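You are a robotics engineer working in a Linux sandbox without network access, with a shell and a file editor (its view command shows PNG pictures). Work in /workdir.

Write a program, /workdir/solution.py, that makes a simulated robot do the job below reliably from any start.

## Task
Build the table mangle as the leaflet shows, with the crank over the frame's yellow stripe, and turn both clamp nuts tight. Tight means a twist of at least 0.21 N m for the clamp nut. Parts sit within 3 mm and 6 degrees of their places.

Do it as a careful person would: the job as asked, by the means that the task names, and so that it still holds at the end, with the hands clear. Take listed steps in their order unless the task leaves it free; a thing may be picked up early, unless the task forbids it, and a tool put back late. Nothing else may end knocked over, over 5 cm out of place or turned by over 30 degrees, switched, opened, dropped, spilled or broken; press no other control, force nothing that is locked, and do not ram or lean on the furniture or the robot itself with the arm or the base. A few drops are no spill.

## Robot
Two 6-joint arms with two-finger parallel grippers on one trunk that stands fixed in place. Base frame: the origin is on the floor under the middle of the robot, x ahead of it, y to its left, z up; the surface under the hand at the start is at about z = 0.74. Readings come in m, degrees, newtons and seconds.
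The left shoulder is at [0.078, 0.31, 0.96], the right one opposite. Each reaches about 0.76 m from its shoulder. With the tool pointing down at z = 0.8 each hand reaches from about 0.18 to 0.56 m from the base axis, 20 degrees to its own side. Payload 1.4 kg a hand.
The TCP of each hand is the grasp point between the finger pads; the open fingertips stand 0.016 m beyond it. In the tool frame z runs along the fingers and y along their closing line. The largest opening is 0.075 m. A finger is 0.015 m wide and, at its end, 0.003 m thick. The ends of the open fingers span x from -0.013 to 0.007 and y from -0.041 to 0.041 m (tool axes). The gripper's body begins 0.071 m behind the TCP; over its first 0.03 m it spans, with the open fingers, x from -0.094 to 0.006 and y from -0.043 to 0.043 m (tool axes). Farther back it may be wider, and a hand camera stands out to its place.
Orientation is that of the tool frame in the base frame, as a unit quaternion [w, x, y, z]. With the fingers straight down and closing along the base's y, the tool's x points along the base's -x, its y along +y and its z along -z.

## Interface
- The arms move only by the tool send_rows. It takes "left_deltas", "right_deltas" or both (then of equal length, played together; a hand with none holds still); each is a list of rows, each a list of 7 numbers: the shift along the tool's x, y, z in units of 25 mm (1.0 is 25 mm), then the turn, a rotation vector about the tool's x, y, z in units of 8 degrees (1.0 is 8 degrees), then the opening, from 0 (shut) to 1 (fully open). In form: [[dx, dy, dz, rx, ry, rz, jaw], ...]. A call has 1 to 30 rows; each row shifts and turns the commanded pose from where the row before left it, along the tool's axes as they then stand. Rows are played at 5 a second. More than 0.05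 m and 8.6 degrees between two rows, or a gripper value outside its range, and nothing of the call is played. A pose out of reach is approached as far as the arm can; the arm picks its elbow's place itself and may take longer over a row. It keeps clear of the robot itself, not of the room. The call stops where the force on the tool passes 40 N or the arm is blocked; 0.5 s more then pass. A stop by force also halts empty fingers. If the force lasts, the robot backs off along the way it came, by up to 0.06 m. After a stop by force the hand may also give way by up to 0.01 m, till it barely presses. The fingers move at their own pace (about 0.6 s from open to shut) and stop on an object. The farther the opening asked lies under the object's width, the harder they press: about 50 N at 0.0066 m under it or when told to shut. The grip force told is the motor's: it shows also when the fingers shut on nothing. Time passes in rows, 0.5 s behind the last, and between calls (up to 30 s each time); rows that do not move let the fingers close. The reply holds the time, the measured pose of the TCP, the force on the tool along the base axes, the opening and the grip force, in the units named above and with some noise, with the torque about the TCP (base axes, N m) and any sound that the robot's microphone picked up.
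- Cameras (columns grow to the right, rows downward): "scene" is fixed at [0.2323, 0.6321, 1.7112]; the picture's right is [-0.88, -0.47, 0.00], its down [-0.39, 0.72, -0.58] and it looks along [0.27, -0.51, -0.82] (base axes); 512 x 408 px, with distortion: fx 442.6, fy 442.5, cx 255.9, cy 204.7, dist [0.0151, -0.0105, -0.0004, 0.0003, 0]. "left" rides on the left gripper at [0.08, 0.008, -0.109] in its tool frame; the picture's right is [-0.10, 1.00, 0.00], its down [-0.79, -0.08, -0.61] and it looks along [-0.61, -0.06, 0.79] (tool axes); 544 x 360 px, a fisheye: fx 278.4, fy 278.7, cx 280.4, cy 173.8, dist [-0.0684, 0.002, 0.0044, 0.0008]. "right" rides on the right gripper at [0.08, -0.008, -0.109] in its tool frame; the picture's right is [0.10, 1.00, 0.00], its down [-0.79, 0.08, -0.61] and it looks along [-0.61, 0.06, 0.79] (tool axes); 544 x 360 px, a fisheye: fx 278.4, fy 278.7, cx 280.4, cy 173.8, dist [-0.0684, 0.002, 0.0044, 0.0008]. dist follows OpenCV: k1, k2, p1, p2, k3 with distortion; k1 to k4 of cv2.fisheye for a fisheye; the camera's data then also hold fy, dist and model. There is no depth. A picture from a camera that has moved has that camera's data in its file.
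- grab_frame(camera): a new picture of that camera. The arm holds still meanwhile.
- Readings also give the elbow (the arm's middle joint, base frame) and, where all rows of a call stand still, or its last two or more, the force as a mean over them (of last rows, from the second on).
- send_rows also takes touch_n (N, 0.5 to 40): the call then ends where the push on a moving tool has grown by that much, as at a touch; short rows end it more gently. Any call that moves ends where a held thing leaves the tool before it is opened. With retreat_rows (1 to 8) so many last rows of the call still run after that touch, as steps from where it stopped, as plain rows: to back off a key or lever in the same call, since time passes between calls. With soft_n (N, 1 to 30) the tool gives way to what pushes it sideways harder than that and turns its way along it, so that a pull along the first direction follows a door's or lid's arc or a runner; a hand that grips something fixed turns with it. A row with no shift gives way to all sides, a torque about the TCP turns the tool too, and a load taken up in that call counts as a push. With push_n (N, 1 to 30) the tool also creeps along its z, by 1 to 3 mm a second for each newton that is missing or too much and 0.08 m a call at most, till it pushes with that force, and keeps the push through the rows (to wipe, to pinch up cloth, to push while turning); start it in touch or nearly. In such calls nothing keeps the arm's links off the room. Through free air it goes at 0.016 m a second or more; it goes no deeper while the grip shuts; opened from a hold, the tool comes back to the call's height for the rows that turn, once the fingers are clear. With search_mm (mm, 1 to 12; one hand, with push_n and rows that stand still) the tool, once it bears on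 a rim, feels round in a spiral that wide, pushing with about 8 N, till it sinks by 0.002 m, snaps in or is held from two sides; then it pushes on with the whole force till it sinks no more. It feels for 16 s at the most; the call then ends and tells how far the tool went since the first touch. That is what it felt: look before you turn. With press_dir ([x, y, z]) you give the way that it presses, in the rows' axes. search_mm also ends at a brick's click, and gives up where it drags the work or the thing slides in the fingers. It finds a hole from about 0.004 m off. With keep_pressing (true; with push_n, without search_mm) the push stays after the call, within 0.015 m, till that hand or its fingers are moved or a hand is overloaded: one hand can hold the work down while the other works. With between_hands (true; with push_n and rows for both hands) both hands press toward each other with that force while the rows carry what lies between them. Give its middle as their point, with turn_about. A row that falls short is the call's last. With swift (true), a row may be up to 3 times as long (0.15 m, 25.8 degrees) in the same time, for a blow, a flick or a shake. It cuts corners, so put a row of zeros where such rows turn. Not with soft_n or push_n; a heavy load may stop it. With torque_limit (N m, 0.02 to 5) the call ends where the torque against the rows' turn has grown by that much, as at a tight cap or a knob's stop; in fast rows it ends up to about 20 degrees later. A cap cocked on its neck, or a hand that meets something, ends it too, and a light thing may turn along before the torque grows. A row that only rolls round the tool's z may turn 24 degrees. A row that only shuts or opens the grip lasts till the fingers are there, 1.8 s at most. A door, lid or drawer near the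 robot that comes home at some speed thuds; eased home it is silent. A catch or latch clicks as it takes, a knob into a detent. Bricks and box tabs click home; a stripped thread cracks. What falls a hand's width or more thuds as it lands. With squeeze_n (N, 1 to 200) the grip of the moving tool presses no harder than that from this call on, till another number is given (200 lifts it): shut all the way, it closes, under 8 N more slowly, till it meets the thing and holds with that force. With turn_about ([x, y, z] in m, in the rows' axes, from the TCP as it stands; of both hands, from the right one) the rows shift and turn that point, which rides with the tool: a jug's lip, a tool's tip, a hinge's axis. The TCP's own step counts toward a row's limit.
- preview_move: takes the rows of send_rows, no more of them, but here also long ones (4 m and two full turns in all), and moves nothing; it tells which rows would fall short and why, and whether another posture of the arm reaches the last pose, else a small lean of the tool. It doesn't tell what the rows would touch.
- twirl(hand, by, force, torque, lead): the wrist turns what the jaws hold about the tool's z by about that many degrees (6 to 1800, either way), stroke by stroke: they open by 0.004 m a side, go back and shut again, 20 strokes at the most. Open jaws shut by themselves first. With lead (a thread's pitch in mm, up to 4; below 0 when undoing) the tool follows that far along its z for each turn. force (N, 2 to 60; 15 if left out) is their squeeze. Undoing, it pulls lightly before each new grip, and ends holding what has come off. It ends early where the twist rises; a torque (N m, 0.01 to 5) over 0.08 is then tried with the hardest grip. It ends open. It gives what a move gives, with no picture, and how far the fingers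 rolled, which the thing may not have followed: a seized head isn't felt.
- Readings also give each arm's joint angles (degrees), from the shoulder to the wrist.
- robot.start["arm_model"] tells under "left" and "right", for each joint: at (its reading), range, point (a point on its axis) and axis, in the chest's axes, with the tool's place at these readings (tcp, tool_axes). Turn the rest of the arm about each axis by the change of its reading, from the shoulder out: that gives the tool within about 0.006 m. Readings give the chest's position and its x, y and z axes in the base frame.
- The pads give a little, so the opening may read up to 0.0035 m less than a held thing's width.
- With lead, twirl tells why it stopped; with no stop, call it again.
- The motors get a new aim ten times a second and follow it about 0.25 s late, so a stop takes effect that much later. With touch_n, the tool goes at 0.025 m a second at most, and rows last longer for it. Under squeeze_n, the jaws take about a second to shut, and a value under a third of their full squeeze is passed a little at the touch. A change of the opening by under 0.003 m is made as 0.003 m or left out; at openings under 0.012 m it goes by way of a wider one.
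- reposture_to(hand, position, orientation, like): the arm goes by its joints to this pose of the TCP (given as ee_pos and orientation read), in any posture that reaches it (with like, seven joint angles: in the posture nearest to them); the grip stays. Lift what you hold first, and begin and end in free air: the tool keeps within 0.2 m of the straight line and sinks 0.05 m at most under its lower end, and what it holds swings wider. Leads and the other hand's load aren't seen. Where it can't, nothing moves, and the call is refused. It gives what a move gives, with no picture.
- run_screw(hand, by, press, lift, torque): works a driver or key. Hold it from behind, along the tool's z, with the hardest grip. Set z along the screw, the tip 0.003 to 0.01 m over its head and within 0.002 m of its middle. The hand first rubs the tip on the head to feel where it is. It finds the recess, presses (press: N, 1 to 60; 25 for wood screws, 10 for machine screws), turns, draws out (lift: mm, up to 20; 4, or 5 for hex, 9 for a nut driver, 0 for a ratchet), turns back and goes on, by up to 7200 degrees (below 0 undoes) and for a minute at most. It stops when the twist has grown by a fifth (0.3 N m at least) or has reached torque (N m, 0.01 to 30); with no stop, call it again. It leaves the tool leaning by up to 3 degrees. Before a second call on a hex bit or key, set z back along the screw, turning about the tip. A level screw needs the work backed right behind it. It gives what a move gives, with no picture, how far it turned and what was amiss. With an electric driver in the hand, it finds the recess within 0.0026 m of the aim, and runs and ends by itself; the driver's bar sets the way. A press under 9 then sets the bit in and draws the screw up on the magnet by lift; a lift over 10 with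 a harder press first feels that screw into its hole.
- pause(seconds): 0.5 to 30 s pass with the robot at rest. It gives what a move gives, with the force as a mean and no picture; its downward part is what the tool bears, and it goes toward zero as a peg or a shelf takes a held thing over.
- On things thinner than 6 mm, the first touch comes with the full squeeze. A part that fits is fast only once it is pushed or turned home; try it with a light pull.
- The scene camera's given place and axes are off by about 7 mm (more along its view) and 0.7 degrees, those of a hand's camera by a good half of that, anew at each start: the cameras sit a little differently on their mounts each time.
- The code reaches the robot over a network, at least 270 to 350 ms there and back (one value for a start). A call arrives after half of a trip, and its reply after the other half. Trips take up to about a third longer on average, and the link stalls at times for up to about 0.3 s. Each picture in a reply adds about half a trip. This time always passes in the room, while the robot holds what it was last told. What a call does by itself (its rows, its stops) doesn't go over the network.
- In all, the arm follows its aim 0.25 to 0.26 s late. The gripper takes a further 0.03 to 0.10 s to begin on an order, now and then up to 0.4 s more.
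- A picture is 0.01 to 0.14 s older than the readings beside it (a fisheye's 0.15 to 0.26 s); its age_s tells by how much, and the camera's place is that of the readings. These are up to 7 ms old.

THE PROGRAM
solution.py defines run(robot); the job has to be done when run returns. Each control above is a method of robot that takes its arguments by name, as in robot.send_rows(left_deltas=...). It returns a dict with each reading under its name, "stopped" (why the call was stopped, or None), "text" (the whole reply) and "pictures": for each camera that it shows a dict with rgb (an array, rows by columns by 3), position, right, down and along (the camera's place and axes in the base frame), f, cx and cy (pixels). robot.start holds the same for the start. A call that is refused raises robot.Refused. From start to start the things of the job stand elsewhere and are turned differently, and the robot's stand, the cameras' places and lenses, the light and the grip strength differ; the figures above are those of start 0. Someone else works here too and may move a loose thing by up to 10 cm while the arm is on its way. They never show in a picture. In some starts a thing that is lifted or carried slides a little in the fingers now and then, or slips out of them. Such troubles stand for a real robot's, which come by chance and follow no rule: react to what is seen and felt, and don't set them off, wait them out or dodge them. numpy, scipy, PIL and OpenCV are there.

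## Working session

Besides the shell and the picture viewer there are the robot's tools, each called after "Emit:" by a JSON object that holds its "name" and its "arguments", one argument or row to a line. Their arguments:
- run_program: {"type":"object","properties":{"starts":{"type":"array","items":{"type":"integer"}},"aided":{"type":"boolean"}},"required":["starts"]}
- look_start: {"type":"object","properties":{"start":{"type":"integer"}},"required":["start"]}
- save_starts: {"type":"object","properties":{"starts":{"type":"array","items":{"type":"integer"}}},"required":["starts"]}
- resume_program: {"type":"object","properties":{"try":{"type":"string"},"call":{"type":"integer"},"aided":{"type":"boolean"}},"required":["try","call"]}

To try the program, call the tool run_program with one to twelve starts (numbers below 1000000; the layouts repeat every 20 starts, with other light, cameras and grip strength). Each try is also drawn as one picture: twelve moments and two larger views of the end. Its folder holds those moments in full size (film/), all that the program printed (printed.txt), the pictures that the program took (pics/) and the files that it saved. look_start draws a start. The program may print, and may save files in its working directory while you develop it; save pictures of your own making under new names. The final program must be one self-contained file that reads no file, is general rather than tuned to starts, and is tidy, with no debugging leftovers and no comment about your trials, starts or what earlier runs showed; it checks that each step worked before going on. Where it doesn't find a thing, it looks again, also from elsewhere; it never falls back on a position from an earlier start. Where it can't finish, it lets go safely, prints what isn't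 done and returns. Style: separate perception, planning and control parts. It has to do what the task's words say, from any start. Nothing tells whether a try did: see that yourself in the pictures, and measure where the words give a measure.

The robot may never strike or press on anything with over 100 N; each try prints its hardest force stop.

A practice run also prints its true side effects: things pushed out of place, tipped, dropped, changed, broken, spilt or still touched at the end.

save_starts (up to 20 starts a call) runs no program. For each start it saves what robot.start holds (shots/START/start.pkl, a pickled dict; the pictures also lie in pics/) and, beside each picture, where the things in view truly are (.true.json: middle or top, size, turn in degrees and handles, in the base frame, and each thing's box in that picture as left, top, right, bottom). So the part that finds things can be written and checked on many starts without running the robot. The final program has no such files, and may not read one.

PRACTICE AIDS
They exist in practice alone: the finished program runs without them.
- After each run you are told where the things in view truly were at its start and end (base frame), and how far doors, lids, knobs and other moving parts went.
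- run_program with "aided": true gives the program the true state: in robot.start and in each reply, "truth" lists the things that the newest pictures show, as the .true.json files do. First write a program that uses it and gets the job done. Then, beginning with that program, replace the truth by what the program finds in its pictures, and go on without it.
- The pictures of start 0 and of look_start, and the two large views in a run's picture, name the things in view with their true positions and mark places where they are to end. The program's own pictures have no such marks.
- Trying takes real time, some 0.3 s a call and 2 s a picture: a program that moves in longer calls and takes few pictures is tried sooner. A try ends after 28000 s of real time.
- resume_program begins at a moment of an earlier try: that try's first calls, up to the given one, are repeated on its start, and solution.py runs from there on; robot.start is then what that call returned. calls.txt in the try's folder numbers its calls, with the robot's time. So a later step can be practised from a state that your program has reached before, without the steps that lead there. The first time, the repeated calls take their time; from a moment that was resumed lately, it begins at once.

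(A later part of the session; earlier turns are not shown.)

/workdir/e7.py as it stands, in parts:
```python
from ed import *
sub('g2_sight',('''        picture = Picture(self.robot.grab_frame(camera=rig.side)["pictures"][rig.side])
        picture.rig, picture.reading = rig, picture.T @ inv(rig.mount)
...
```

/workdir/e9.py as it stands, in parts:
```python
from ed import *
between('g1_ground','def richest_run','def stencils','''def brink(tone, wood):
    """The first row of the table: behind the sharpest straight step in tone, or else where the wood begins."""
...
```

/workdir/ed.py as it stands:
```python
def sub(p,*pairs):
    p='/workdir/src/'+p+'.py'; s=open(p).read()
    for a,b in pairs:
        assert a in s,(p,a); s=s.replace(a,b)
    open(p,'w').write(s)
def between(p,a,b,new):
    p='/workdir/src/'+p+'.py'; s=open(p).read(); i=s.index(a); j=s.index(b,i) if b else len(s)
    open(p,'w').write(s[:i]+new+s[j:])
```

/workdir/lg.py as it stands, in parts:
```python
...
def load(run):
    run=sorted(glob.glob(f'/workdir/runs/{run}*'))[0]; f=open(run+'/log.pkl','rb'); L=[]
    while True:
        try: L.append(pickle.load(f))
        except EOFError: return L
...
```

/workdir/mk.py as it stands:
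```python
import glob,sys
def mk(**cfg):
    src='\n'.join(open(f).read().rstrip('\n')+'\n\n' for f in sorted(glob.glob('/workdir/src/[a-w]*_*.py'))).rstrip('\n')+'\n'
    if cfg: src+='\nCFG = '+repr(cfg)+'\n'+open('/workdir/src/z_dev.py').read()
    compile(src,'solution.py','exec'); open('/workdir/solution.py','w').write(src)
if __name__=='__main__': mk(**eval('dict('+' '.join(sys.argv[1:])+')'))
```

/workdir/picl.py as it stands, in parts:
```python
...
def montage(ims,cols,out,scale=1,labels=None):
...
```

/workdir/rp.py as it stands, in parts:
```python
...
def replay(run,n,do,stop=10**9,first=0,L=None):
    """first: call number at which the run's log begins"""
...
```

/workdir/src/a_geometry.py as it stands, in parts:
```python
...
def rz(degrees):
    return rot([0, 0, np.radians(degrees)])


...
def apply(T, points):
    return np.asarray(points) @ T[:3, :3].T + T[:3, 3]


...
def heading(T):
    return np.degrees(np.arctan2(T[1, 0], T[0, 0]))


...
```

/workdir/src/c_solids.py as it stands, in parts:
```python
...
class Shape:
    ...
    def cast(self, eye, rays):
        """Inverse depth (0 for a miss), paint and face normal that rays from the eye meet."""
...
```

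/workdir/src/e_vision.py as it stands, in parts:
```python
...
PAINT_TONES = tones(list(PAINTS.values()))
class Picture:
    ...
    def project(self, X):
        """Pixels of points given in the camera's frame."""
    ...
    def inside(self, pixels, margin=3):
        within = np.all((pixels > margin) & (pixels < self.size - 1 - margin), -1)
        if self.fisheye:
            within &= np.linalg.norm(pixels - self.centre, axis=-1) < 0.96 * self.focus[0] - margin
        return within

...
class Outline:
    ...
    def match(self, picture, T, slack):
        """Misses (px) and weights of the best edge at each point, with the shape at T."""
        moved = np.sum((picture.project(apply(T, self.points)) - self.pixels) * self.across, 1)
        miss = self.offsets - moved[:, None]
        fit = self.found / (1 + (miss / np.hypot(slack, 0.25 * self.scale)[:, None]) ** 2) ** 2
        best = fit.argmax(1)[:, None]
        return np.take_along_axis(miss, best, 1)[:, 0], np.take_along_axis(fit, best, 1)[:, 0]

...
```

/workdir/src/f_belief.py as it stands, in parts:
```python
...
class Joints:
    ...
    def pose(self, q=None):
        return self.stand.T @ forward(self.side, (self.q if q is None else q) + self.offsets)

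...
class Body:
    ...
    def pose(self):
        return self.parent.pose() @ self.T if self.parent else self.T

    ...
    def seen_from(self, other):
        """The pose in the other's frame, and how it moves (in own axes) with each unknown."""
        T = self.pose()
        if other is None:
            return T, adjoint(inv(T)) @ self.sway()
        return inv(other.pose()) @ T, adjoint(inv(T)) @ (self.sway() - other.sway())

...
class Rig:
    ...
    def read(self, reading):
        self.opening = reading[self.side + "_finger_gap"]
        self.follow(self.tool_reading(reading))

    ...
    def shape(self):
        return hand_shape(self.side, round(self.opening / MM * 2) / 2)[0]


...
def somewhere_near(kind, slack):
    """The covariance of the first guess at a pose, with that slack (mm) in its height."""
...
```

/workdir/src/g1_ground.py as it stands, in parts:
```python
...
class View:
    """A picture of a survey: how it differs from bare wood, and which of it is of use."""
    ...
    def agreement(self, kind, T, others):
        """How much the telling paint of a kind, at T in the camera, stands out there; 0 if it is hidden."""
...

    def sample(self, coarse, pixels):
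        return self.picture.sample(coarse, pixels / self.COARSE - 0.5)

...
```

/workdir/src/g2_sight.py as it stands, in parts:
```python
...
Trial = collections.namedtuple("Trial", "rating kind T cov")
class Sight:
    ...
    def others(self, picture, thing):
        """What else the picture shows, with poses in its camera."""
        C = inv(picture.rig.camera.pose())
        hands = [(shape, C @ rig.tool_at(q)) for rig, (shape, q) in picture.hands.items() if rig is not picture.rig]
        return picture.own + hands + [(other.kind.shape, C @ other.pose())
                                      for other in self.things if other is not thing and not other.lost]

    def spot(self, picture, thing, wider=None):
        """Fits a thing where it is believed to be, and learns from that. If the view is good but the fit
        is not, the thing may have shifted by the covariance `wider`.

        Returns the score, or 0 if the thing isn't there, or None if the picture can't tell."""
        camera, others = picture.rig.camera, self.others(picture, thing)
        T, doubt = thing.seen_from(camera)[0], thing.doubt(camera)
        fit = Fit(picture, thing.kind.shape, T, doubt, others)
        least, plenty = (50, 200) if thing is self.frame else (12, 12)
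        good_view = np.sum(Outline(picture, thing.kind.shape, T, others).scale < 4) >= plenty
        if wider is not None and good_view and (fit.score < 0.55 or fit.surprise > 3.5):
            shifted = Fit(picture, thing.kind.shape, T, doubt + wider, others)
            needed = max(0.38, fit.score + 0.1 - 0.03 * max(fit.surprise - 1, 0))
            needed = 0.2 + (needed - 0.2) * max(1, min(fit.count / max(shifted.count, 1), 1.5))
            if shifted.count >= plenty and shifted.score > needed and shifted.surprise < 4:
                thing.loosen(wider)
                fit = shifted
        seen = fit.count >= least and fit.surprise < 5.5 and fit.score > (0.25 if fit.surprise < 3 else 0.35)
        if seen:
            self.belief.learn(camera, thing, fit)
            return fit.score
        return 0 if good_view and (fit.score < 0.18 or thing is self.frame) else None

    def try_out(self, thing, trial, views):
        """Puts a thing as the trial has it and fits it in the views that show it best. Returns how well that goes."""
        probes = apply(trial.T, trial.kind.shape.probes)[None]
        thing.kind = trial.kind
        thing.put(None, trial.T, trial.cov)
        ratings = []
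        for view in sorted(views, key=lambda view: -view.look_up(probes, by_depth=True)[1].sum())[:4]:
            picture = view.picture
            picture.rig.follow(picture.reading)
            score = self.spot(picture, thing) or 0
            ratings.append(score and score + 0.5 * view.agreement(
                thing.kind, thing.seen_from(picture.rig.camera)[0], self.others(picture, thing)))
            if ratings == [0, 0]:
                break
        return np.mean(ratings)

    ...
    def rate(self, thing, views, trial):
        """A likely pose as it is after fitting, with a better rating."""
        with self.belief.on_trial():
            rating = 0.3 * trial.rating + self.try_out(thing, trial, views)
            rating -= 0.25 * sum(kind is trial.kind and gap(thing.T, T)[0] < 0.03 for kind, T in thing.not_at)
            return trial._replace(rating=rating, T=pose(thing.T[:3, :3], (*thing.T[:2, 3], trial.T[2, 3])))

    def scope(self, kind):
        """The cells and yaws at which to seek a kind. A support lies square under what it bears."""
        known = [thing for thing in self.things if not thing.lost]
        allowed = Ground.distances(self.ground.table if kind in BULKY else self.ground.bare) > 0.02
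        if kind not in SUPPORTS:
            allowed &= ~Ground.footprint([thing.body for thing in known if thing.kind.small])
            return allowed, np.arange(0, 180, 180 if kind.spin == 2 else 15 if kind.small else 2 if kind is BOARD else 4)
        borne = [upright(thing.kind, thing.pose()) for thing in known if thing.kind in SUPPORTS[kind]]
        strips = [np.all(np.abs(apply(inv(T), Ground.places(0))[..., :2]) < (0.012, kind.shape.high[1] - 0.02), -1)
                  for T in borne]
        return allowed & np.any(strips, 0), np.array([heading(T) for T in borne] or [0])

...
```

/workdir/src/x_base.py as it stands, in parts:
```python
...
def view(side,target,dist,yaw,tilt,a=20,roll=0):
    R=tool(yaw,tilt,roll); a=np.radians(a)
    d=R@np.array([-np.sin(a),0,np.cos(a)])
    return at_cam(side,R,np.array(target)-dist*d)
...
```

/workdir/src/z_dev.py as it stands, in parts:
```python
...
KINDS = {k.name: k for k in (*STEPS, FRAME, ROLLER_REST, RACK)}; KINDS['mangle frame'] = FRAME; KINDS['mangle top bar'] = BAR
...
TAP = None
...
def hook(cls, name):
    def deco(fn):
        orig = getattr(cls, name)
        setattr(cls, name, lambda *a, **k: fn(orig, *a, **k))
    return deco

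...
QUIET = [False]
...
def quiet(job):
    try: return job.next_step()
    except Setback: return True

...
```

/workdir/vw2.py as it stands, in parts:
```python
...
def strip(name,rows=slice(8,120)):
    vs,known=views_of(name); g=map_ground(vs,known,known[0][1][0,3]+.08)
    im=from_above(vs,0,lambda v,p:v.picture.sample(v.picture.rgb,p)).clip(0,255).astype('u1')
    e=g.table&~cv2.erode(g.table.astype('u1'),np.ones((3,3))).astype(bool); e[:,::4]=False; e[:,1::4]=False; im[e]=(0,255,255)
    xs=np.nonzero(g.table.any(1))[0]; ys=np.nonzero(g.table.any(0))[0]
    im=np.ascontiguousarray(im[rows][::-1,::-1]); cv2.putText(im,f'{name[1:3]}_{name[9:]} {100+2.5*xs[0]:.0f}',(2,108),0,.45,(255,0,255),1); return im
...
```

```bash
cd /workdir && cat rp.py s13.py s11.py sh.sh m2.py; cat src/z_dev.py | head -170
```

```text
from lg import *
import os
CFG=dict(log=0); _cwd=os.getcwd(); os.chdir('/tmp'); exec(open('/workdir/src/z_dev.py').read()); os.chdir(_cwd)
class End(Exception): pass
class Fake:
    Refused=End
    def __init__(s,L,i): s.L,s.i,s.start=L,i,L[i][2]
    def __getattr__(s,name):
        def call(**kw):
            s.i+=1
            if s.i>=len(s.L) or s.L[s.i][0]!=name or s.i>s.stop: raise End
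            return s.L[s.i][2]
        return call
def ckpt(run,n):
    return Loader(open(sorted(glob.glob(f'/workdir/runs/{run}*'))[0]+f'/ck{n}.pkl','rb')).load()
def replay(run,n,do,stop=10**9,first=0,L=None):
    """first: call number at which the run's log begins"""
    global TAP
    L=L or load(run); fake=Fake(L,n-first); fake.stop=stop-first
    TAP=Tap(fake); TAP.n=n; job=ckpt(run,n)
    try: do(job)
    except End: pass
    return job
# s13.py run ck first last name: stock from the pictures between two calls, with part `name` fallen
exec(open('/workdir/rp.py').read())
import sys,time
run,n,a,b,name=sys.argv[1],*map(int,sys.argv[2:5]),sys.argv[5]
L=load(run); fake=Fake(L,n); fake.stop=1e9; TAP=Tap(fake); job=ckpt(run,n); CFG['list']=name; QUIET[0]=True
def say(*a): print(*a)
for arm in job.arms: arm.read([r for nme,kw,r in L[:a+1] if nme=='send_rows'][-1])
tr=[t for t in L[a][2]['truth'] if t['name']==name]
part=max(job.parts(KINDS[name]),key=lambda p:min(np.linalg.norm(p.pose()[:2,3]-t['centre'][:2]) for t in tr))
t=max(tr,key=lambda t:min(np.linalg.norm(p.pose()[:2,3]-t['centre'][:2]) for p in job.parts(KINDS[name]))); print(t['centre'],t['yaw'],t['tilt'])
part.lost=True; part.fell_from=pose(None,np.add(t['centre'],[.01,.02,.05])); pics=[]; TRUTHS.extend(L[a][2]['truth'])
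for i in range(a,b+1):
    nme,kw,r=L[i]
    if nme=='send_rows':
        for arm in job.arms: arm.read(r)
    else: fake.i=i-1; pics.append(job.sight.look(job.arms[kw['camera']=='right']))
t0=time.time(); job.sight.take_stock(pics); print(time.time()-t0)
if not part.lost and part.kind is not part.kind.proper:
    job.carry=lambda p,tr:print('carry',nm(tr),mm(tr.site.T[:3,3]),tr.site.T[2,2]); t0=time.time(); job.set_upright(part); print(time.time()-t0)
# s11.py run ck : replay from a checkpoint with the current code, print the dev log
exec(open('/workdir/rp.py').read())
import sys
run,n=sys.argv[1],int(sys.argv[2]); stop=int(sys.argv[3]) if len(sys.argv)>3 else 10**9
def say(*a):
    s=' '.join(map(str,a))
    if not s.startswith('TEXT'): print(TAP.n,' '.join(s.split(' fr [')[0].split())[:150])
def go(job):
    job.frame_placed=True
    while quiet(job): pass
replay(run,n,go,stop)
#!/bin/bash
# sh.sh run from to : dev log between two call numbers
grep -v "TEXT stops so far: [0-9]*\(, the hardest at [0-9]* N\)\?$" runs/$1/dev.txt | awk -v a=$2 -v b=$3 '{n=substr($1,2)+0} n>=a&&n<=b' | sed 's/ fr \[.*//; s/  */ /g; s/\[ /[/g; s/ [0-9]*s\]/]/' | cut -c1-${4:-140}
exec(open('rp.py').read())
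import sys
run=sys.argv[1]; fs=[f for n in sys.argv[2:] for f in sorted(glob.glob(f'runs/{run}/o{n}*.jpg'))]
montage([cv2.imread(f)[...,::-1] for f in fs],min(3,len(fs)),'v/a.png',1.0,labels=[f.split('/')[-1] for f in fs])

# ====== DEV HOOKS ======
import pickle, time, traceback, os, sys
np.set_printoptions(precision=1, suppress=True, linewidth=200)
KINDS = {k.name: k for k in (*STEPS, FRAME, ROLLER_REST, RACK)}; KINDS['mangle frame'] = FRAME; KINDS['mangle top bar'] = BAR
G = globals()

def from_truth(t):
    k = KINDS.get(t['name']); c = np.array(t['centre'], float); R = rz(t['yaw'])
    if k is None: return None, None
    if k in (RACK, ROLLER_REST): return k, pose(R @ rz(90), [*c[:2], .74])
    if k is CRANK_ROLLER: R = R @ rx(-t['tilt']); return k, pose(R, c - R @ [.0325, 0, -.0196])
    if k is PRESSURE_ROLLER: return k, pose(R, c)
    if k is BLOCK: R = R @ rz(90)
    return k, pose(R, c - [0, 0, (k.shape.high[2]) / 2])

class Tap:
    def __init__(s, robot):
        s.robot, s.start, s.Refused, s.n = robot, robot.start, robot.Refused, 0
        s.out = open('log.pkl', 'wb') if CFG.get('log', 1) else None
        s.truth = robot.start.get('truth'); s.time = robot.start.get('time', 0); s.dump(('start', {}, robot.start))
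    def dump(s, x):
        if s.out: pickle.dump(x, s.out); s.out.flush()
    def __getattr__(s, name):
        def call(**kw):
            rep = getattr(s.robot, name)(**kw); s.n += 1
            s.dump((name, kw, rep if name == 'grab_frame' else {k: v for k, v in rep.items() if k != 'pictures'}))
            s.time = rep.get('time', s.time)
            if rep.get('truth'): s.truth = rep['truth']
            if rep.get('stopped'): say('STOPPED' if 'torque_limit' not in kw else 'stopped', rep['stopped'])
            if name != 'grab_frame':
                extra = [l for l in rep['text'].split('\n') if not l.startswith(('left_', 'right_', 'time', 'chest', 'truth')) and 'joints allow' not in l and l.strip()]
                if extra: say('TEXT', ' | '.join(extra)[:300])
            return rep
        return call

TAP = None
DEVLOG = open('dev.txt', 'w')
def say(*a):
    print(f'[{TAP.n} {TAP.time:.0f}s]', *a, flush=True, file=DEVLOG)
    if a[0] in ('SETBACK', 'STOPPED', 'end, cpu', 'NOTE'): print(f'[{TAP.n} {TAP.time:.0f}s]', *[str(x)[:90] for x in a], flush=True)

Thing.stiff = False; Job.taken = []; Room.taken = []; Thing.fell_from = None; Thing.not_at = []
class Saver(pickle.Pickler):
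    def persistent_id(s, o):
        if isinstance(o, Tap): return 'TAP'
        if isinstance(o, Kind): return 'K' + o.name + ('' if o is o.proper else '#%d' % o.proper.lies.index(o))
        if isinstance(o, type) and G.get(o.__name__) is o and o.__module__ == Job.__module__: return 'C' + o.__name__
class Loader(pickle.Unpickler):
    def persistent_load(s, k): return TAP if k == 'TAP' else KINDS[k[1:].split('#')[0]].lies[int((k + '#0').split('#')[1])] if k[0] == 'K' else G[k[1:]]

def checkpoint(job, why):
    job.drive.reply = {k: v for k, v in job.drive.reply.items() if k != 'pictures'}
    if CFG.get('log', 1):
        with open(f'ck{TAP.n}.pkl', 'wb') as f: Saver(f).dump(job)
    say('=====', why)

def hook(cls, name):
    def deco(fn):
        orig = getattr(cls, name)
        setattr(cls, name, lambda *a, **k: fn(orig, *a, **k))
    return deco

def nm(x): return x.kind.name if isinstance(x, Thing) else x.side if isinstance(x, Rig) else x.name if isinstance(x, Kind) else f'{x.rig.side} {holds(x.site.kind).__len__() and x.site.kind.styles[x.hold // (1 if x.site.kind.reversible else 2)]} cost {x.cost:.1f}' if isinstance(x, Transfer) else ''
def mm(x): return np.asarray(x) * ([1e3] * 3 + [57.3] * 3)[:len(x)]

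def overlay(pic, shape, T, others, path):
    p = pic.project(apply(T, shape.corners)); lo = np.clip(p.min(0) - 25, 0, pic.size - 40).astype(int); hi = np.clip(p.max(0) + 25, lo + 40, pic.size).astype(int)
    s = float(np.clip(640 / (hi - lo).max(), 1, 5))
    im = (255 * (pic.rgb[lo[1]:hi[1], lo[0]:hi[0]] / 255) ** .8).astype('u1'); im = cv2.resize(im, None, fx=s, fy=s, interpolation=cv2.INTER_CUBIC)
    o = Outline(pic, shape, T, others, every=3)
    for q, c in zip(o.pixels - lo, o.crease): cv2.circle(im, tuple(np.round(((q + .5) * s - .5) * 16).astype(int).tolist()), 13, (0, 255, 255) if c else (255, 0, 255), -1, cv2.LINE_AA, 4)
    cv2.imwrite(path, im[..., ::-1], [cv2.IMWRITE_JPEG_QUALITY, 92])

LASTFIT = []
@hook(Fit, '__init__')
def _(orig, self, *a, **k):
    orig(self, *a, **k); LASTFIT.append(self)

QUIET = [False]
@hook(Sight, 'spot')
def _(orig, self, picture, thing, *a, **k):
    LASTFIT.clear(); ok = orig(self, picture, thing, *a, **k)
    if QUIET[0] or (thing is self.frame and (LASTFIT[0].count < 50 or ok and len(LASTFIT) == 1 and LASTFIT[0].surprise < 3 and not CFG.get('verbose'))): return ok
    txt = ' / '.join(f'sc {f.score:.2f} n {f.count:.0f} su {f.surprise:.1f}' + (f' mo {mm(f.motion)}' if f.surprise > 3 or f is not LASTFIT[0] and f.score > LASTFIT[0].score + .05 else '') for f in LASTFIT)
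    err = ''
    if TAP.truth and thing.kind is not CRANK_ROLLER:
        c = apply(thing.pose(), thing.kind.shape.middle); d = [c - t['centre'] for t in TAP.truth if KINDS.get(t['name']) is thing.kind.proper]
        e = [apply(self.frame.pose(), [0, 0, .096]) - t['centre'] for t in TAP.truth if KINDS.get(t['name']) is FRAME]
        if thing is self.frame: d = e
        if d: err = f'err {mm(min(d, key=np.linalg.norm))}' + (f' fr {mm(e[0])}' if e else '')
    say('  spot', picture.rig.side[0], thing.kind.name, bool(ok), txt, err)
    if CFG.get('log', 1): overlay(picture, thing.kind.shape, thing.seen_from(picture.rig.camera)[0], self.others(picture, thing), f'o{TAP.n:03d}_{thing.kind.name.split()[-1]}.jpg')
    return ok

def traced(name, ck=False):
    @hook(Job, name)
    def _(orig, self, *a, **k):
        what = ' '.join([name, *filter(None, map(nm, a))])
        checkpoint(self, what) if ck else say(what)
        return orig(self, *a, **k)
for name in ('place_frame', 'fit_part', 'pull', 'carry', 'tighten', 'set_upright'):
    if hasattr(Job, name): traced(name, True)
for name in ('survey', 'close_ups', 'check_frame', 'put_aside', 'take', 'set_down', 'insert', 'lay_in', 'look_around', 'let_go', 'haul', 'turn_to'): traced(name)

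@hook(Job, 'offset_from_seat')
def _(orig, self, part):
    r = orig(self, part); T = inv(self.frame.pose()) @ part.pose()
    say('  offset', mm(r), 'ends', *mm(apply(T, ends_of(part.kind)) - apply(seated(part.kind, T, part.seat), ends_of(part.kind)))[:2] if 0 else (apply(T, ends_of(part.kind)) - apply(seated(part.kind, T, part.seat), ends_of(part.kind))) * 1e3)
    return r

RUBS=[]
@hook(Job, 'rub')
def _(orig, self, arm, top, radii, settle=False):
    orig(self, arm, top, radii, settle); p = apply(arm.held.T, ends_of(arm.held.kind))
    m = (apply(arm.hand.pose(), p) - apply(top, p)) * 1e3
    say('  home' if settle else '  rub', *(m[:1] if arm.held.kind.small else m))

@hook(Job, 'rest_on')
def _(orig, self, arm, top):
    orig(self, arm, top); p = apply(arm.held.T, ends_of(arm.held.kind)); m = (apply(arm.hand.pose(), p) - apply(top, p)) * 1e3
    say('  rest', *(m[:1] if arm.held.kind.small else m))

def true_in_frame(kind):
    f = [t for t in TAP.truth or [] if KINDS.get(t['name']) is FRAME]
    return f and [(mm(apply(inv(from_truth(f[0])[1]), t['centre'])), round(wrap(t['yaw'] - f[0]['yaw'], 180)), t['tilt']) for t in TAP.truth if KINDS.get(t['name']) is kind and np.linalg.norm(np.subtract(t['centre'], f[0]['centre'])) < .17]

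@hook(Job, 'lower')
def _(orig, self, arm, H):
    orig(self, arm, H); say('  lower', mm(arm.hand.pose()[:3, 3] - H[:3, 3]))

@hook(Job, 'lean_on')
def _(orig, self, arm, H, force):
    r = orig(self, arm, H, force); say('  lean', mm(apply(inv(self.frame.pose()), apply(arm.held.pose(), [0, 0, .01]))), true_in_frame(PAN)); return r

@hook(Job, 'fit_part')
def _(orig, self, part):
    orig(self, part); say('DONE', part.kind.name, *(true_in_frame(part.kind) or []))

@hook(Job, 'slide_down')
def _(orig, self, arm, H):
    r = orig(self, arm, H); p = apply(arm.held.T, ends_of(arm.held.kind))
    if not r: say('  slide_down', r, *(apply(arm.hand.pose(), p) - apply(H, p)) * 1e3)
    return r

@hook(Drive, 'twist')
def _(orig, self, arm):
    r = orig(self, arm); say('  twist', r, 'yaw %.1f' % heading(arm.hand.pose() @ pose(DOWN)), 'gap %.1f' % (arm.opening * 1e3)); return r

@hook(Job, 'see_nut')
def _(orig, self, arm, nut):
    orig(self, arm, nut); say('  nut', nut.T[:3, 3] * 1e3, [(t['centre'][2], t['yaw']) for t in TAP.truth or [] if t['name'] == 'clamp nut'])

@hook(Drive, 'set_jaws')
def _(orig, self, openings, **k):
    orig(self, openings, **k)
    if abs(next(iter(openings.values())) - NUT.width - PLAY_TO_TAKE) > 1e-6: say('  jaws', *[f'{a.side} {a.opening * 1e3:.1f} F {self.reply[a.side + "_grip_force"]}' for a in openings])

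@hook(Drive, 'align')
def _(orig, self, arm, H, points, *a, **k):
    n = TAP.n; r = orig(self, arm, H, points, *a, **k)
    if TAP.n > n: say('  align', TAP.n - n, 'calls, miss', *(apply(arm.hand.pose(), points) - apply(H, points)) * 1e3)
    return r

@hook(Setback, '__init__')
def _(orig, self, *a): orig(self, *a); say('SETBACK', *a)

def truth_list():
    seen = {}
    for t in TRUTHS: seen[t['name'], tuple(np.round(t['centre'], 2))] = t
```

```bash
cd /workdir && ./sh.sh 046_start62 335 470 130 | grep -v "jaws\|align\|rub\|rest\|home" | head -70; ls runs/046_start62/ck*.pkl | tr '\n' ' ' | sed 's/runs.046_start62.//g'; sed -n 170,280p src/z_dev.py
```

```text
[336] spot r frame True sc 0.50 n 553 su 2.8 / sc 0.50 n 552 su 1.8 err [-0.2 1.9 -0.4]
[338] spot r frame True sc 0.55 n 630 su 2.3 / sc 0.55 n 630 su 2.3 err [-0.5 1.9 -0.3]
[340] spot r frame True sc 0.50 n 492 su 2.5 / sc 0.50 n 494 su 0.9 err [0.1 1.9 -0.3]
[342] spot r frame True sc 0.49 n 301 su 2.3 / sc 0.49 n 301 su 0.8 err [0.3 2.2 -0.3]
[349] set_down right right (15, 0, -6) cost 3.1
[351] spot r frame True sc 0.55 n 352 su 2.2 / sc 0.55 n 356 su 1.3 err [0.7 2.2 -0.3]
[352] lower [1.8 -0.1 -0.5]
[352] let_go right
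[358] spot r frame True sc 0.47 n 612 su 2.4 / sc 0.49 n 615 su 1.6 err [0.9 2.2 -0.4]
[362] spot r frame True sc 0.47 n 493 su 1.2 / sc 0.47 n 497 su 1.0 err [0.9 2.2 -0.4]
[362] set_down right right (45, 0, -7.5) cost 4.4
[365] lower [0.8 0.4 2.6]
[365] let_go right
[369] offset [299.9 -149.4] ends [297.6 -36.7 -149.4] [297.6 -36.7 -149.4]
[379] insert right right (30, 0, 0) cost 1.1
[382] spot r frame True sc 0.57 n 365 su 3.0 mo [1.2 1. -0.3 0.5 -0.2 -0.2] err [0.8 2. -0.3]
[386] spot r frame True sc 0.53 n 267 su 1.5 / sc 0.52 n 266 su 1.8 err [0.9 2. -0.3]
[399] spot r frame True sc 0.50 n 262 su 2.6 / sc 0.45 n 249 su 2.2 err [1. 1.7 -0.3]
[412] spot r frame True sc 0.40 n 217 su 2.7 / sc 0.45 n 226 su 2.6 mo [-1.6 1.3 -1.8 0. 0.1 1.3] err [2.6 2.9 -0.4]
[415] spot r frame True sc 0.31 n 162 su 1.9 / sc 0.40 n 248 su 0.2 mo [1.1 -0.2 -0.1 -0. 0. -0.4] err [2.4 1.8 -0.4]
[426] spot r frame True sc 0.62 n 296 su 3.3 mo [1.1 0.4 0.4 0.3 -0.1 -0.9] err [1.9 1.3 -0.4]
[438] put_aside right
[438] set_down right right (30, 0, 0) cost 0.4
[440] spot r frame True sc 0.45 n 641 su 2.6 / sc 0.45 n 644 su 1.6 err [1.9 1.6 -0.5]
[441] lower [1.9 0. -0.3]
[441] let_go right
[445] spot r frame True sc 0.47 n 574 su 1.9 / sc 0.47 n 577 su 1.5 err [1.8 1.8 -0.5]
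[445] offset [125.5 -149.1] ends [124.7 -14. -149.1] [124.7 -14. -149.1]
[448] spot r frame True sc 0.48 n 736 su 2.8 / sc 0.48 n 733 su 1.6 err [1.4 1.6 -0.5]
[450] spot r frame True sc 0.48 n 449 su 3.2 mo [-1.7 0.2 -0.2 -0. 0.4 -0.1] / sc 0.48 n 451 su 3.1 mo [-2. 1.1 -0.9 0. 0.4 -0.4] 
[456] survey
[462] spot r frame True sc 0.40 n 300 su 3.3 mo [-1.2 -2. -1.2 -0.4 0.4 -0. ] / sc 0.41 n 304 su 3.9 mo [-1.6 -3.4 0. -0.4 0.6 0.5
[464] spot r frame True sc 0.57 n 616 su 3.6 mo [0.9 -2.2 1.7 0. -0.3 -0.1] / sc 0.58 n 616 su 2.9 err [0.8 1.7 -0.5]
[466] spot r frame True sc 0.55 n 353 su 3.3 mo [-1.6 -1.3 0.7 -0.3 0.5 0.1] err [0.8 1.6 -0.5]
[468] spot r frame True sc 0.52 n 377 su 3.2 mo [-1.3 3.4 -2.4 0.2 -0.1 -0.3] / sc 0.53 n 380 su 1.9 err [0.9 1.8 -0.6]
[470] spot r frame True sc 0.42 n 297 su 1.0 / sc 0.42 n 297 su 0.8 err [0.9 1.8 -0.6]
ck102.pkl ck117.pkl ck138.pkl ck158.pkl ck196.pkl ck235.pkl ck259.pkl ck283.pkl ck306.pkl ck342.pkl ck356.pkl ck369.pkl ck44.pkl ck445.pkl ck472.pkl ck486.pkl ck502.pkl ck555.pkl ck57.pkl ck580.pkl ck601.pkl ck623.pkl ck647.pkl ck671.pkl ck697.pkl ck722.pkl ck73.pkl ck820.pkl ck87.pkl     for t in TRUTHS: seen[t['name'], tuple(np.round(t['centre'], 2))] = t
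    L = []
    for t in seen.values():
        k, T = from_truth(t)
        if k and not any(k is k2 and gap(T, T2)[0] < .015 for k2, T2, _ in L): L.append((k, T, t))
    return L

def stock_error(th, L):
    c = [(T, t) for k, T, t in L if k is th.kind.proper]
    if th.lost or not c: return 'LOST' if th.lost else '?'
    T, t = min(c, key=lambda c: gap(c[0], th.pose())[0]); P = th.pose()
    d = apply(P, th.kind.shape.middle) - t['centre'] if th.kind is not CRANK_ROLLER else P[:3, 3] - T[:3, 3]
    a = 0 if th.kind.spin == 2 else wrap(heading(P) - heading(T), 180 if th.kind.reversible else 360)
    return f'{np.linalg.norm(d[:2]) * 1e3:.0f},{d[2] * 1e3:.0f}' + (f',{a:.0f}°' if abs(a) > 2.5 else '') + (f' roll {gap(T, P)[1]:.0f}' if th.kind is CRANK_ROLLER and gap(T, P)[1] > 8 else '') + (' BAD' if np.linalg.norm(d) > .007 or abs(a) > 8 else '')

TRIALS = []; LIES = []
@hook(Sight, 'candidates')
def _(orig, self, thing, *a):
    r = orig(self, thing, *a); TRIALS[:] = [(t.rating, t.T) for t in r]; LIES[:] = [t.kind.proper.lies.index(t.kind) for t in r]; return r

@hook(Sight, 'find')
def _(orig, self, thing, views):
    TRIALS.clear(); ret = orig(self, thing, views)
    rivals = [r for r, T in TRIALS if thing.lost or gap(T, thing.T)[0] > .01 or not thing.kind.reversible and gap(T, thing.T)[1] > 60]
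    thing.note = f'{0 if thing.lost else TRIALS[0][0]:.2f}/' + ','.join(f'{r:.2f}' for r in sorted(rivals)[::-1][:len(thing.kind.seats) or 1])
    if CFG.get('list') == thing.kind.name: print([(round(r, 2), *np.round(T[:3, 3] * 1e3).tolist(), round(heading(T)), l) for (r, T), l in zip(TRIALS, LIES)][:12])
    thing.note += '?' * len(ret) + (' lie%d' % thing.kind.proper.lies.index(thing.kind) if thing.kind is not thing.kind.proper else ''); return ret

@hook(Sight, 'take_stock')
def _(orig, self, pictures):
    QUIET[0] = True; lost = [t for t in self.things if t.lost]; ret = orig(self, pictures); QUIET[0] = False
    L = truth_list()
    self.report = [f'{t.kind.name.split()[0][:5]} {getattr(t, "note", "")} {stock_error(t, L)}' for t in lost]
    say('stock', ' | '.join(self.report))
    if any('BAD' in r or 'LOST' in r for r in self.report): say('NOTE', *[r for r in self.report if 'BAD' in r or 'LOST' in r])
    return ret

@hook(Job, 'overview')
def _(orig, self):
    TRUTHS.clear(); return orig(self)

Sight.parts_of = lambda s, k: [t for t in s.things if t.kind is k]
TRUTHS = []
@hook(Sight, 'look')
def _(orig, self, *a, **k):
    p = orig(self, *a, **k)
    if k.get('fingers'): TRUTHS.extend(TAP.truth or [])
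    return p

FINAL_RUN = run
def run(robot):
    global TAP
    TAP = Tap(robot); TRUTHS.extend(TAP.truth or [])
    try:
        if CFG.get('ck'):
            job = Loader(open(CFG['ck'], 'rb')).load(); TAP.n = int(CFG['ck'].split('ck')[-1][:-4]); job.drive.reply = robot.start
        else:
            job = Job(TAP)
        G['job'] = job; exec(CFG['do'], G)
        job.stand_clear()
        say('NOTE', 'fitted', sum(t.parent is job.frame for t in job.sight.things), 'tight', sum(t.tight for t in job.sight.things))
    except Exception:
        print("\n".join(f"{f.name}:{f.lineno} {f.line[:90]}" for f in traceback.extract_tb(sys.exc_info()[2])[2:] if f.name not in ("_", "<lambda>"))[-700:], repr(sys.exc_info()[1])[:300])
    say('end, cpu', round(time.process_time()))

def quiet(job):
    try: return job.next_step()
    except Setback: return True

def after_slip(job, name, side, near, n):
    TAP.n = n
    for arm in job.arms: arm.read(TAP.start); arm.order = arm.joints.q.copy()
    arm = job.arms[side == 'right']; part = min(job.parts(KINDS[name]), key=lambda p: np.linalg.norm(p.pose()[:2, 3] - near))
    part.put(arm.hand, shift(z=.005) @ pose(DOWN), spread(2, 2)); arm.held = part; arm.jaw = 0.0
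    say('NOTE', 'slipped', part.pose()[:3, 3] * 1e3)

def until(job, done, most=30):
    for _ in range(most):
        if done() or not quiet(job): break

def tumble(job, name, k=0, angle=-75, height=.012):
    part = [p for p in job.parts(KINDS[name]) if p.parent is not job.frame][k]; kind = part.kind; room = job.room(part)
    def tipped(T):
        T = T @ pose(ry(angle), kind.shape.middle) @ shift(*-kind.shape.middle)
        return shift(z=height + TABLE - apply(T, kind.shape.corners)[:, 2].min()) @ T
    class Fixed(Site):
        def search(s, rig, hold):
            H = s.T @ hold; c = strain(rig, [shift(z=s.rise) @ H, H])
            return (c + s.tightness(rig, H), H) if c < math.inf else (c, None)
    src = Site(kind, part.pose(), room); best = None
    for T in ranked(free_spots(kind, room), src.rigs(job.arms), job.arms, part.pose()[:3, 3])[:60]:
        for yaw in range(0, 360, 45):
            tr = direct(job.arms, src, Fixed(kind, tipped(T @ pose(rz(yaw))), room, play=PLAY_TO_LEAVE, needs=(1.5 * MM, 1.5 * MM)))
            if tr and (not best or tr.cost < best.cost): best = tr
        if best and best.cost < 6: break
    job.take(part, best); arm = best.rig; job.travel(arm, best.leave); job.let_go(arm, None, HOVER)
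    part.lost, part.fell_from = True, part.pose(); part.put(None, part.fell_from, spread(50, 30)); part.tried.clear()
    job.sight.look(arm); say('NOTE', 'tumbled', [(t['centre'], t['tilt']) for t in TAP.truth if t['name'] == name])

def recover(job, most=6):
    keep = Job.fit_part; Job.fit_part = lambda self, part: None
    until(job, lambda: all(t.kind is t.kind.proper and not t.lost for t in job.loose()), most); Job.fit_part = keep
    for t in job.loose():
        if t.kind.small: say('end', t.kind.name, t.kind is t.kind.proper, t.lost, t.pose()[:3, 3] * 1e3)

def forget(job, n, *names):
    TAP.n = n
    for arm in job.arms: arm.read(TAP.start); arm.order = arm.joints.q.copy(); arm.jaw = arm.opening; arm.held = None
    for part in job.parts(*(KINDS[name] for name in names)): part.lost = True; part.tried.clear()
```

```bash
cd /workdir && cat > st1.py <<'E'
import glob,re,collections,numpy as np
D=collections.defaultdict(list)
for f in sorted(glob.glob('runs/04[3-6]_start*/dev.txt')):
    last=None
    for l in open(f):
        w=l.split('] ',1)[1].strip() if '] ' in l else ''
        if w.startswith(('take ','let_go','set_down','insert','turn_to','survey','=====','jaws')) and not (w.startswith('jaws') and last=='left'):
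            if w.startswith('take '): last='take'
            elif w.startswith('set_down'): sd=True; last=None
            elif w.startswith('insert'): sd=False; last=None
            elif w.startswith('let_go'): last='left' if sd else None
            else: last=None
        m=re.match(r'spot \w (rubber spring|bearing block|clamp nut) (\w+) (.*)',w)
        if m and last:
            sc=max(map(float,re.findall(r'sc ([\d.]+)',m[3])))
            D[m[1],last].append((sc,f.split('/')[1],l.split()[0][1:])); last=None
for k,v in D.items():
    v.sort(); print(k,len(v),np.percentile([x[0] for x in v],[5,25,50,75]).round(2),v[:9])
E
python st1.py
```

```text
Traceback (most recent call last):
  File "/workdir/st1.py", line 11, in <module>
    elif w.startswith('let_go'): last='left' if sd else None
                                                ^^
NameError: name 'sd' is not defined. Did you mean: 'sc'?
```

```bash
cd /workdir && sed -i 's/    last=None$/    last=None; sd=False/' st1.py && python st1.py | sed "s/_start/s/g; s/'//g"
```

```text
(rubber spring, take) 47 [0.22 0.46 0.52 0.56] [(0.01, 046s64, 248), (0.06, 046s69, 274), (0.2, 046s62, 448), (0.28, 046s62, 372), (0.41, 043s52, 151), (0.41, 044s52, 151), (0.41, 045s52, 559), (0.41, 046s62, 345), (0.41, 046s62, 358)]
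(rubber spring, left) 19 [0.3  0.45 0.49 0.52] [(0.29, 044s52, 217), (0.3, 046s62, 369), (0.32, 046s62, 502), (0.4, 046s62, 555), (0.44, 046s62, 445), (0.47, 046s62, 356), (0.48, 046s60, 70), (0.48, 046s67, 141), (0.48, 046s71, 74)]
(clamp nut, take) 34 [0.15 0.4  0.49 0.54] [(0.02, 046s67, 74), (0.06, 046s70, 612), (0.2, 046s70, 205), (0.34, 044s52, 222), (0.36, 045s52, 686), (0.38, 046s70, 260), (0.39, 046s62, 106), (0.4, 046s62, 674), (0.4, 046s70, 52)]
(bearing block, take) 47 [0.37 0.52 0.59 0.62] [(0.01, 044s52, 264), (0.32, 045s52, 305), (0.35, 045s52, 296), (0.43, 046s62, 91), (0.44, 045s52, 334), (0.45, 046s65, 223), (0.46, 046s70, 394), (0.48, 045s52, 404), (0.49, 045s52, 387)]
(bearing block, left) 20 [0.37 0.54 0.58 0.63] [(0.32, 045s52, 345), (0.37, 045s52, 360), (0.41, 046s70, 48), (0.51, 046s70, 257), (0.52, 045s52, 401), (0.54, 046s65, 55), (0.55, 046s67, 112), (0.56, 046s64, 55), (0.56, 046s67, 42)]
(clamp nut, left) 9 [0.27 0.44 0.5  0.53] [(0.15, 046s70, 63), (0.44, 046s60, 55), (0.44, 046s62, 117), (0.46, 046s70, 271), (0.5, 046s71, 134), (0.51, 046s71, 87), (0.53, 046s66, 70), (0.53, 046s75, 59), (0.55, 046s67, 125)]
```

```bash
cd /workdir && python - <<'E'
exec(open('ed.py').read())
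sub('g2_sight',('''    def scope(self, kind):''','''    def lies_in(self, picture, part):
        """Trials, the best first, for each way in which a small part may lie where it is believed to be."""
        views, corners = [View(picture)], apply(part.pose(), part.kind.shape.corners)
        place = pose(rz(heading(part.pose())), (*corners.mean(0)[:2], corners[:, 2].min()))
        guesses = [Trial(0, lie, place @ pose(rz(yaw)), somewhere_near(lie, 0.5))
                   for lie in part.kind.proper.lies for yaw in range(0, 360, 360 if lie.spin == 2 else 30)]
        return sorted((self.rate(part, views, guess) for guess in guesses), key=lambda trial: -trial.rating)

    def scope(self, kind):'''))
E
python mk.py "do='print(job.build())'"
cat > s14.py <<'E'
# s14.py run ck stop : rank lies at each spot of a small loose part
exec(open('/workdir/rp.py').read())
import sys,time
def say(*a): pass
busy=[0]
@hook(Sight,'spot')
def _(orig,self,pic,th,*a,**k):
    r=orig(self,pic,th,*a,**k)
    if not busy[0] and not QUIET[0] and th.kind.small and th.parent is None and r:
        busy[0]=1; t0=time.time(); tr=self.lies_in(pic,th); busy[0]=0; L=th.kind.proper.lies
        t=min([t for t in TAP.truth if KINDS.get(t['name']) is th.kind.proper] or [dict(centre=[0,0,0],tilt=-1)],key=lambda t:np.linalg.norm(t['centre']-th.pose()[:3,3]))
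        print(TAP.n,th.kind.name[-6:],'believed',L.index(th.kind),'sc %.2f'%r,'lies',[round(float(max(x.rating for x in tr if x.kind is l)),2) for l in L],'tilt',t['tilt'],'%.1fs'%(time.time()-t0),flush=True)
    return r
run=sys.argv[1]; L=load(run)
for n in sys.argv[2:]:
    n,stop=map(int,n.split('-'))
    def go(job):
        job.frame_placed=n>130
        while quiet(job): pass
    replay(run,n,go,stop,L=L)
E
timeout 550 python s14.py 046_start62 87-130 283-300 342-356 356-375 445-452 472-505 555-560 671-676
```

```text
91  block believed 0 sc 0.40 lies [0.38, 0.0, 0.0, 0.0, 0.27] tilt 0 4.2s
102  block believed 0 sc 0.59 lies [0.73, 0.0, 0.51, 0.43, 0.41] tilt 0 4.1s
106 mp nut believed 0 sc 0.38 lies [0.67, 0.77] tilt 0 0.8s
117 mp nut believed 0 sc 0.44 lies [0.52, 0.56] tilt 0 0.7s
```

```bash
cd /workdir && ./sh.sh 046_start62 283 375 110 | grep -v "jaws\|align\| rub \|rest\|home\|frame" | head -50; timeout 100 python s11.py 046_start62 342 350
```

```text
[283] spot r bearing block True sc 0.50 n 69 su 1.2 / sc 0.51 n 71 su 0.7 err [3.4 2.8 1.1]
[283] offset [1.2 0.9] ends [0.2 1.1 0.9] [0. 1.1 0.7]
[283] spot r bearing block True sc 0.50 n 69 su 1.2 / sc 0.51 n 71 su 0.7 err [3.4 2.8 1.1]
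[283] DONE bearing block (array([111.1, -0.1, 145. ]), 0, 0)
[283] ===== fit_part bearing block
[283] offset [230.4 -131.7] ends [-227.7 -31.8 -131.7] [-228.2 -31.8 -131.7]
[283] take bearing block left (30, 0, 0) cost 1.3
[286] spot l bearing block True sc 0.57 n 99 su 1.5 err [0.7 1.2 -0.4]
[291] spot l bearing block True sc 0.34 n 100 su 0.7 / sc 0.33 n 101 su 0.7 err [1.1 0.9 0.5]
[291] insert left left (30, 0, 0) cost 1.3
[295] spot l bearing block True sc 0.44 n 95 su 0.4 / sc 0.43 n 98 su 0.1 err [2.1 2.2 0.7]
[297] spot l bearing block True sc 0.39 n 94 su 0.2 / sc 0.41 n 103 su 0.2 err [1.9 2. 0.4]
[302] spot l bearing block True sc 0.38 n 49 su 0.8 / sc 0.27 n 52 su 1.6 err [2.4 2.3 -0.3]
[302] offset [0.6 0.5] ends [-0.2 0.5 0.4] [-0.4 0.5 0.5]
[306] spot l bearing block True sc 0.54 n 72 su 0.9 / sc 0.43 n 91 su 0.6 err [1.9 2. 0.5]
[306] offset [0.9 0.4] ends [-0.2 0.7 0.4] [0.5 0.7 0.1]
[306] spot l bearing block True sc 0.54 n 72 su 0.9 / sc 0.43 n 91 su 0.6 err [1.9 2. 0.5]
[306] DONE bearing block (array([111.1, -0.1, 145. ]), 0, 0) (array([-110. , -0.8, 145. ]), 0, 0)
[306] ===== fit_part rubber spring
[306] offset [302.2 -149.7] ends [302.1 -9.9 -149.7] [302.1 -9.9 -149.7]
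[306] take rubber spring right (15, 0, 0) cost 0.7
[309] spot r rubber spring True sc 0.53 n 77 su 1.2 / sc 0.52 n 77 su 0.6 err [0.9 0.3 0.6]
[313] spot r rubber spring True sc 0.51 n 64 su 1.1 / sc 0.54 n 63 su 0.7 err [-0. -0.1 0.6]
[313] insert right right (15, 0, 0) cost 0.7
[314] STOPPED stopped in row 13 (right hand): the held thing left the tool; the commanded pose is now the meas
[314] TEXT heard: thud | stops so far: 1 | stopped in row 13 (right hand): the held thing left the tool; the c
[314] SETBACK the right arm was stopped: stopped in row 13 (right hand): the held thing left the tool; the com
[316] survey
[334] close_ups rubber spring
[334] turn_to right rubber spring
[336] turn_to right rubber spring
[338] stock rubbe 1.11/1.08? lie1 1,1,108° BAD
[338] NOTE rubbe 1.11/1.08? lie1 1,1,108° BAD
[338] close_ups rubber spring
[338] turn_to right rubber spring
[340] turn_to right rubber spring
[342] stock rubbe 1.15/1.11? lie1 2,1,-11° BAD
[342] NOTE rubbe 1.15/1.11? lie1 2,1,-11° BAD
[342] ===== set_upright rubber spring
[342] ===== carry rubber spring right (15, 0, -6) cost 3.1
[342] take rubber spring right (15, 0, -6) cost 3.1
[345] spot r rubber spring True sc 0.40 n 75 su 1.3 / sc 0.41 n 76 su 0.8 err [1.9 1.4 1. ]
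[349] spot r rubber spring True sc 0.35 n 73 su 0.5 / sc 0.40 n 76 su 0.7 mo [0.8 0. 1. 0.4 3.7 -2. ] err [2. 
[349] set_down right right (15, 0, -6) cost 3.1
[351] spot r rubber spring True sc 0.37 n 73 su 0.4 / sc 0.40 n 73 su 0.4 err [1.3 -1. 1.2]
[352] lower [1.8 -0.1 -0.5]
[352] let_go right
[356] spot r rubber spring True sc 0.47 n 78 su 0.6 / sc 0.47 n 78 su 0.5 err [2.1 -0.9 1.1]
[356] ===== set_upright rubber spring
[356] ===== carry rubber spring right (45, 0, -7.5) cost 4.4
342 ===== set_upright rubber spring
342 ===== carry rubber spring right (15, 0, -6) cost 3.1
342 take rubber spring right (15, 0, -6) cost 3.1
345 spot r rubber spring True sc 0.40 n 75 su 1.3 / sc 0.41 n 76 su 0.8 err [1.9 1.4 1. ]
347 jaws right 17.2 F 8.2
349 spot r rubber spring True sc 0.35 n 73 su 0.5 / sc 0.40 n 76 su 0.7 mo [ 0.8 0. 1. 0.4 3.7 -2. ] err [2. 2.3 1.1]
349 set_down right right (15, 0, -6) cost 3.1
```

```bash
cd /workdir && time timeout 250 python s14.py 046_start62 283-300 342-356 356-375 445-452 472-505 555-560 671-676
```

```text
286  block believed 0 sc 0.57 lies [0.66, 0.0, 0.33, 0.0, 0.36] tilt 0 4.0s
real	4m10.014s
user	4m13.326s
sys	0m0.478s
```

```bash
cd /workdir && sed -i 's/    Refused=End/    class Refused(Exception): pass/' rp.py && time timeout 400 python s14.py 046_start62 342-356 356-375 445-452 472-505 555-560 671-676
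```

```text
345 spring believed 1 sc 0.40 lies [0.66, 0.7] tilt 0 0.6s
356 spring believed 1 sc 0.47 lies [0.72, 0.79] tilt 0 0.5s
358 spring believed 1 sc 0.41 lies [0.87, 0.75] tilt 0 0.5s
369 spring believed 0 sc 0.30 lies [0.39, 0.96] tilt 90 0.4s
374 spring believed 0 sc 0.28 lies [0.39, 0.85] tilt 90 0.4s
450 spring believed 0 sc 0.27 lies [0.43, 1.07] tilt 90 0.4s
475 spring believed 1 sc 0.54 lies [0.23, 0.8] tilt 90 0.5s
486 spring believed 1 sc 0.52 lies [0.43, 0.81] tilt 90 0.4s
489 spring believed 1 sc 0.50 lies [0.55, 0.7] tilt 90 0.6s
502 spring believed 0 sc 0.32 lies [0.47, 0.67] tilt 0 0.5s
505 spring believed 0 sc 0.53 lies [0.69, 0.72] tilt 0 0.5s
559 spring believed 0 sc 0.59 lies [0.8, 0.77] tilt 0 0.6s
674 mp nut believed 0 sc 0.40 lies [0.55, 0.62] tilt 0 0.7s
real	0m16.617s
user	0m26.949s
sys	0m0.513s
```

```bash
cd /workdir && python - <<'E'
exec(open('rp.py').read())
fs=[f'runs/046_start62/o{n}_spring.jpg' for n in (345,356,358,369,372,445,475,489,502,505)]
fs=[f for f in fs if os.path.exists(f)]
montage([cv2.resize(cv2.imread(f)[...,::-1],(300,300)) for f in fs],5,'v/a.png',1.0,labels=[f.split('/')[-1] for f in fs])
E
```

```text
(no output)
```

View /workdir/v/a.png

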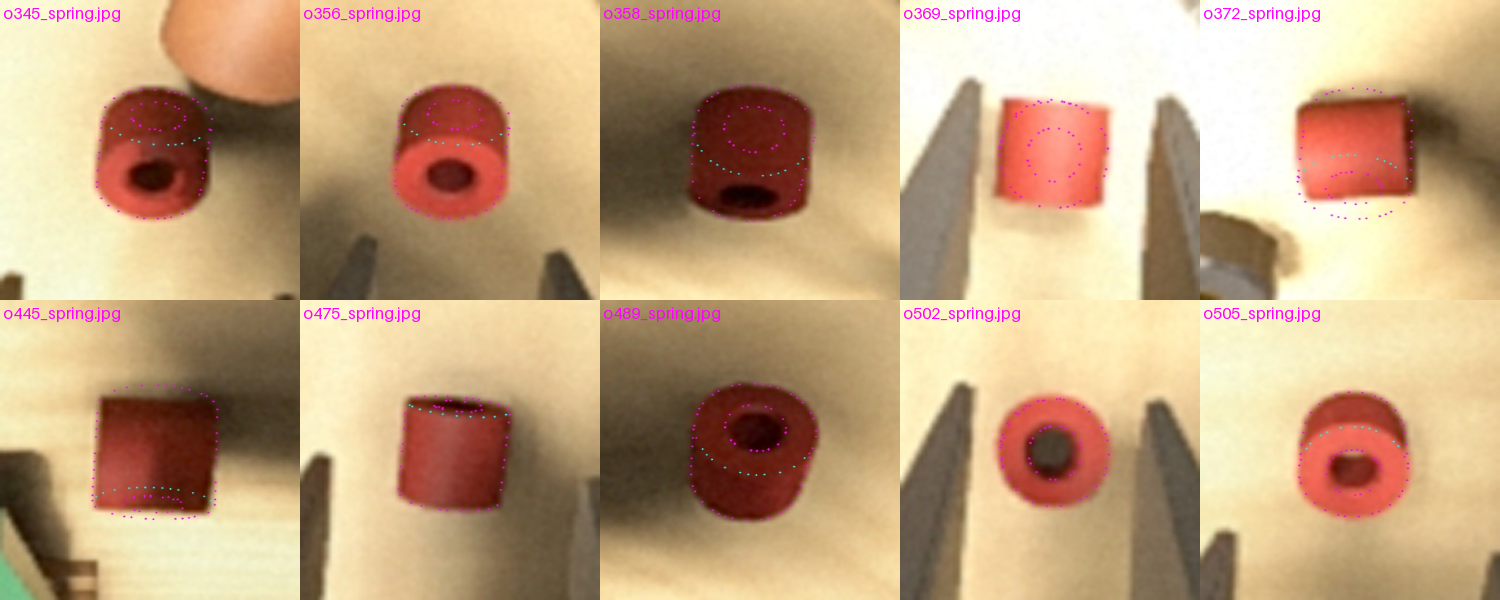

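```bash
cd /workdir && python - <<'E'
exec(open('ed.py').read())
sub('g1_ground',('''    def sample(self, coarse, pixels):''','''    def pattern(self, shape, T, others):
        """How well (-1 to 1) the light and dark within a shape, at T in the camera, go with its paints."""
        middle, steps = apply(T, shape.middle), np.linspace(-1, 1, 25)
        reach = self.picture.focus[0] * shape.radius / np.linalg.norm(middle)
        pixels = self.picture.project(middle) + reach * np.dstack(np.meshgrid(steps, steps))
        rays = self.picture.rays(pixels.reshape(-1, 2))
        nearness, paints, _ = cast([(shape, T)], rays)
        shows = (nearness > cast(others, rays)[0]).reshape(25, 25) & self.picture.inside(pixels)
        shows = cv2.erode(shows.astype("u1"), np.ones((3, 3))) > 0
        if shows.sum() < 20:
            return 0.0
        cov = np.cov(PAINT_TONES[paints[shows.ravel()], 0], self.picture.sample(self.picture.tone, pixels)[shows, 0])
        return cov[0, 1] / np.sqrt(np.prod(np.diag(cov) + 0.04 ** 2))

    def sample(self, coarse, pixels):'''))
sub('g2_sight',('''            ratings.append(score and score + 0.5 * view.agreement(
                thing.kind, thing.seen_from(picture.rig.camera)[0], self.others(picture, thing)))
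''','''            T, others = thing.seen_from(picture.rig.camera)[0], self.others(picture, thing)
            pattern = view.pattern(thing.kind.shape, T, others) if thing.kind.small else 0
            ratings.append(score and score + 0.5 * (view.agreement(thing.kind, T, others) + pattern))
'''))
E
python mk.py "do='print(job.build())'"; timeout 400 python s14.py 046_start62 87-120 342-356 356-375 445-452 472-505 555-560 671-676
```

```text
91  block believed 0 sc 0.40 lies [0.38, 0.0, 0.0, 0.0, 0.27] tilt 0 4.2s
102  block believed 0 sc 0.59 lies [0.73, 0.0, 0.51, 0.43, 0.41] tilt 0 4.0s
106 mp nut believed 0 sc 0.38 lies [0.67, 0.77] tilt 0 0.7s
117 mp nut believed 0 sc 0.44 lies [0.49, 0.56] tilt 0 0.8s
345 spring believed 1 sc 0.40 lies [0.86, 0.7] tilt 0 0.6s
356 spring believed 1 sc 0.47 lies [1.02, 0.79] tilt 0 0.6s
358 spring believed 1 sc 0.41 lies [1.22, 0.75] tilt 0 0.6s
369 spring believed 0 sc 0.30 lies [0.2, 0.96] tilt 90 0.5s
374 spring believed 0 sc 0.28 lies [0.21, 0.85] tilt 90 0.5s
450 spring believed 0 sc 0.27 lies [0.3, 1.07] tilt 90 0.5s
475 spring believed 1 sc 0.54 lies [0.14, 0.98] tilt 90 0.5s
486 spring believed 1 sc 0.52 lies [0.26, 0.91] tilt 90 0.5s
489 spring believed 1 sc 0.50 lies [0.52, 1.01] tilt 90 0.6s
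502 spring believed 0 sc 0.32 lies [0.84, 0.67] tilt 0 0.5s
505 spring believed 0 sc 0.53 lies [0.99, 0.78] tilt 0 0.6s
559 spring believed 0 sc 0.59 lies [0.88, 0.77] tilt 0 0.6s
674 mp nut believed 0 sc 0.40 lies [0.51, 0.62] tilt 0 0.8s
```

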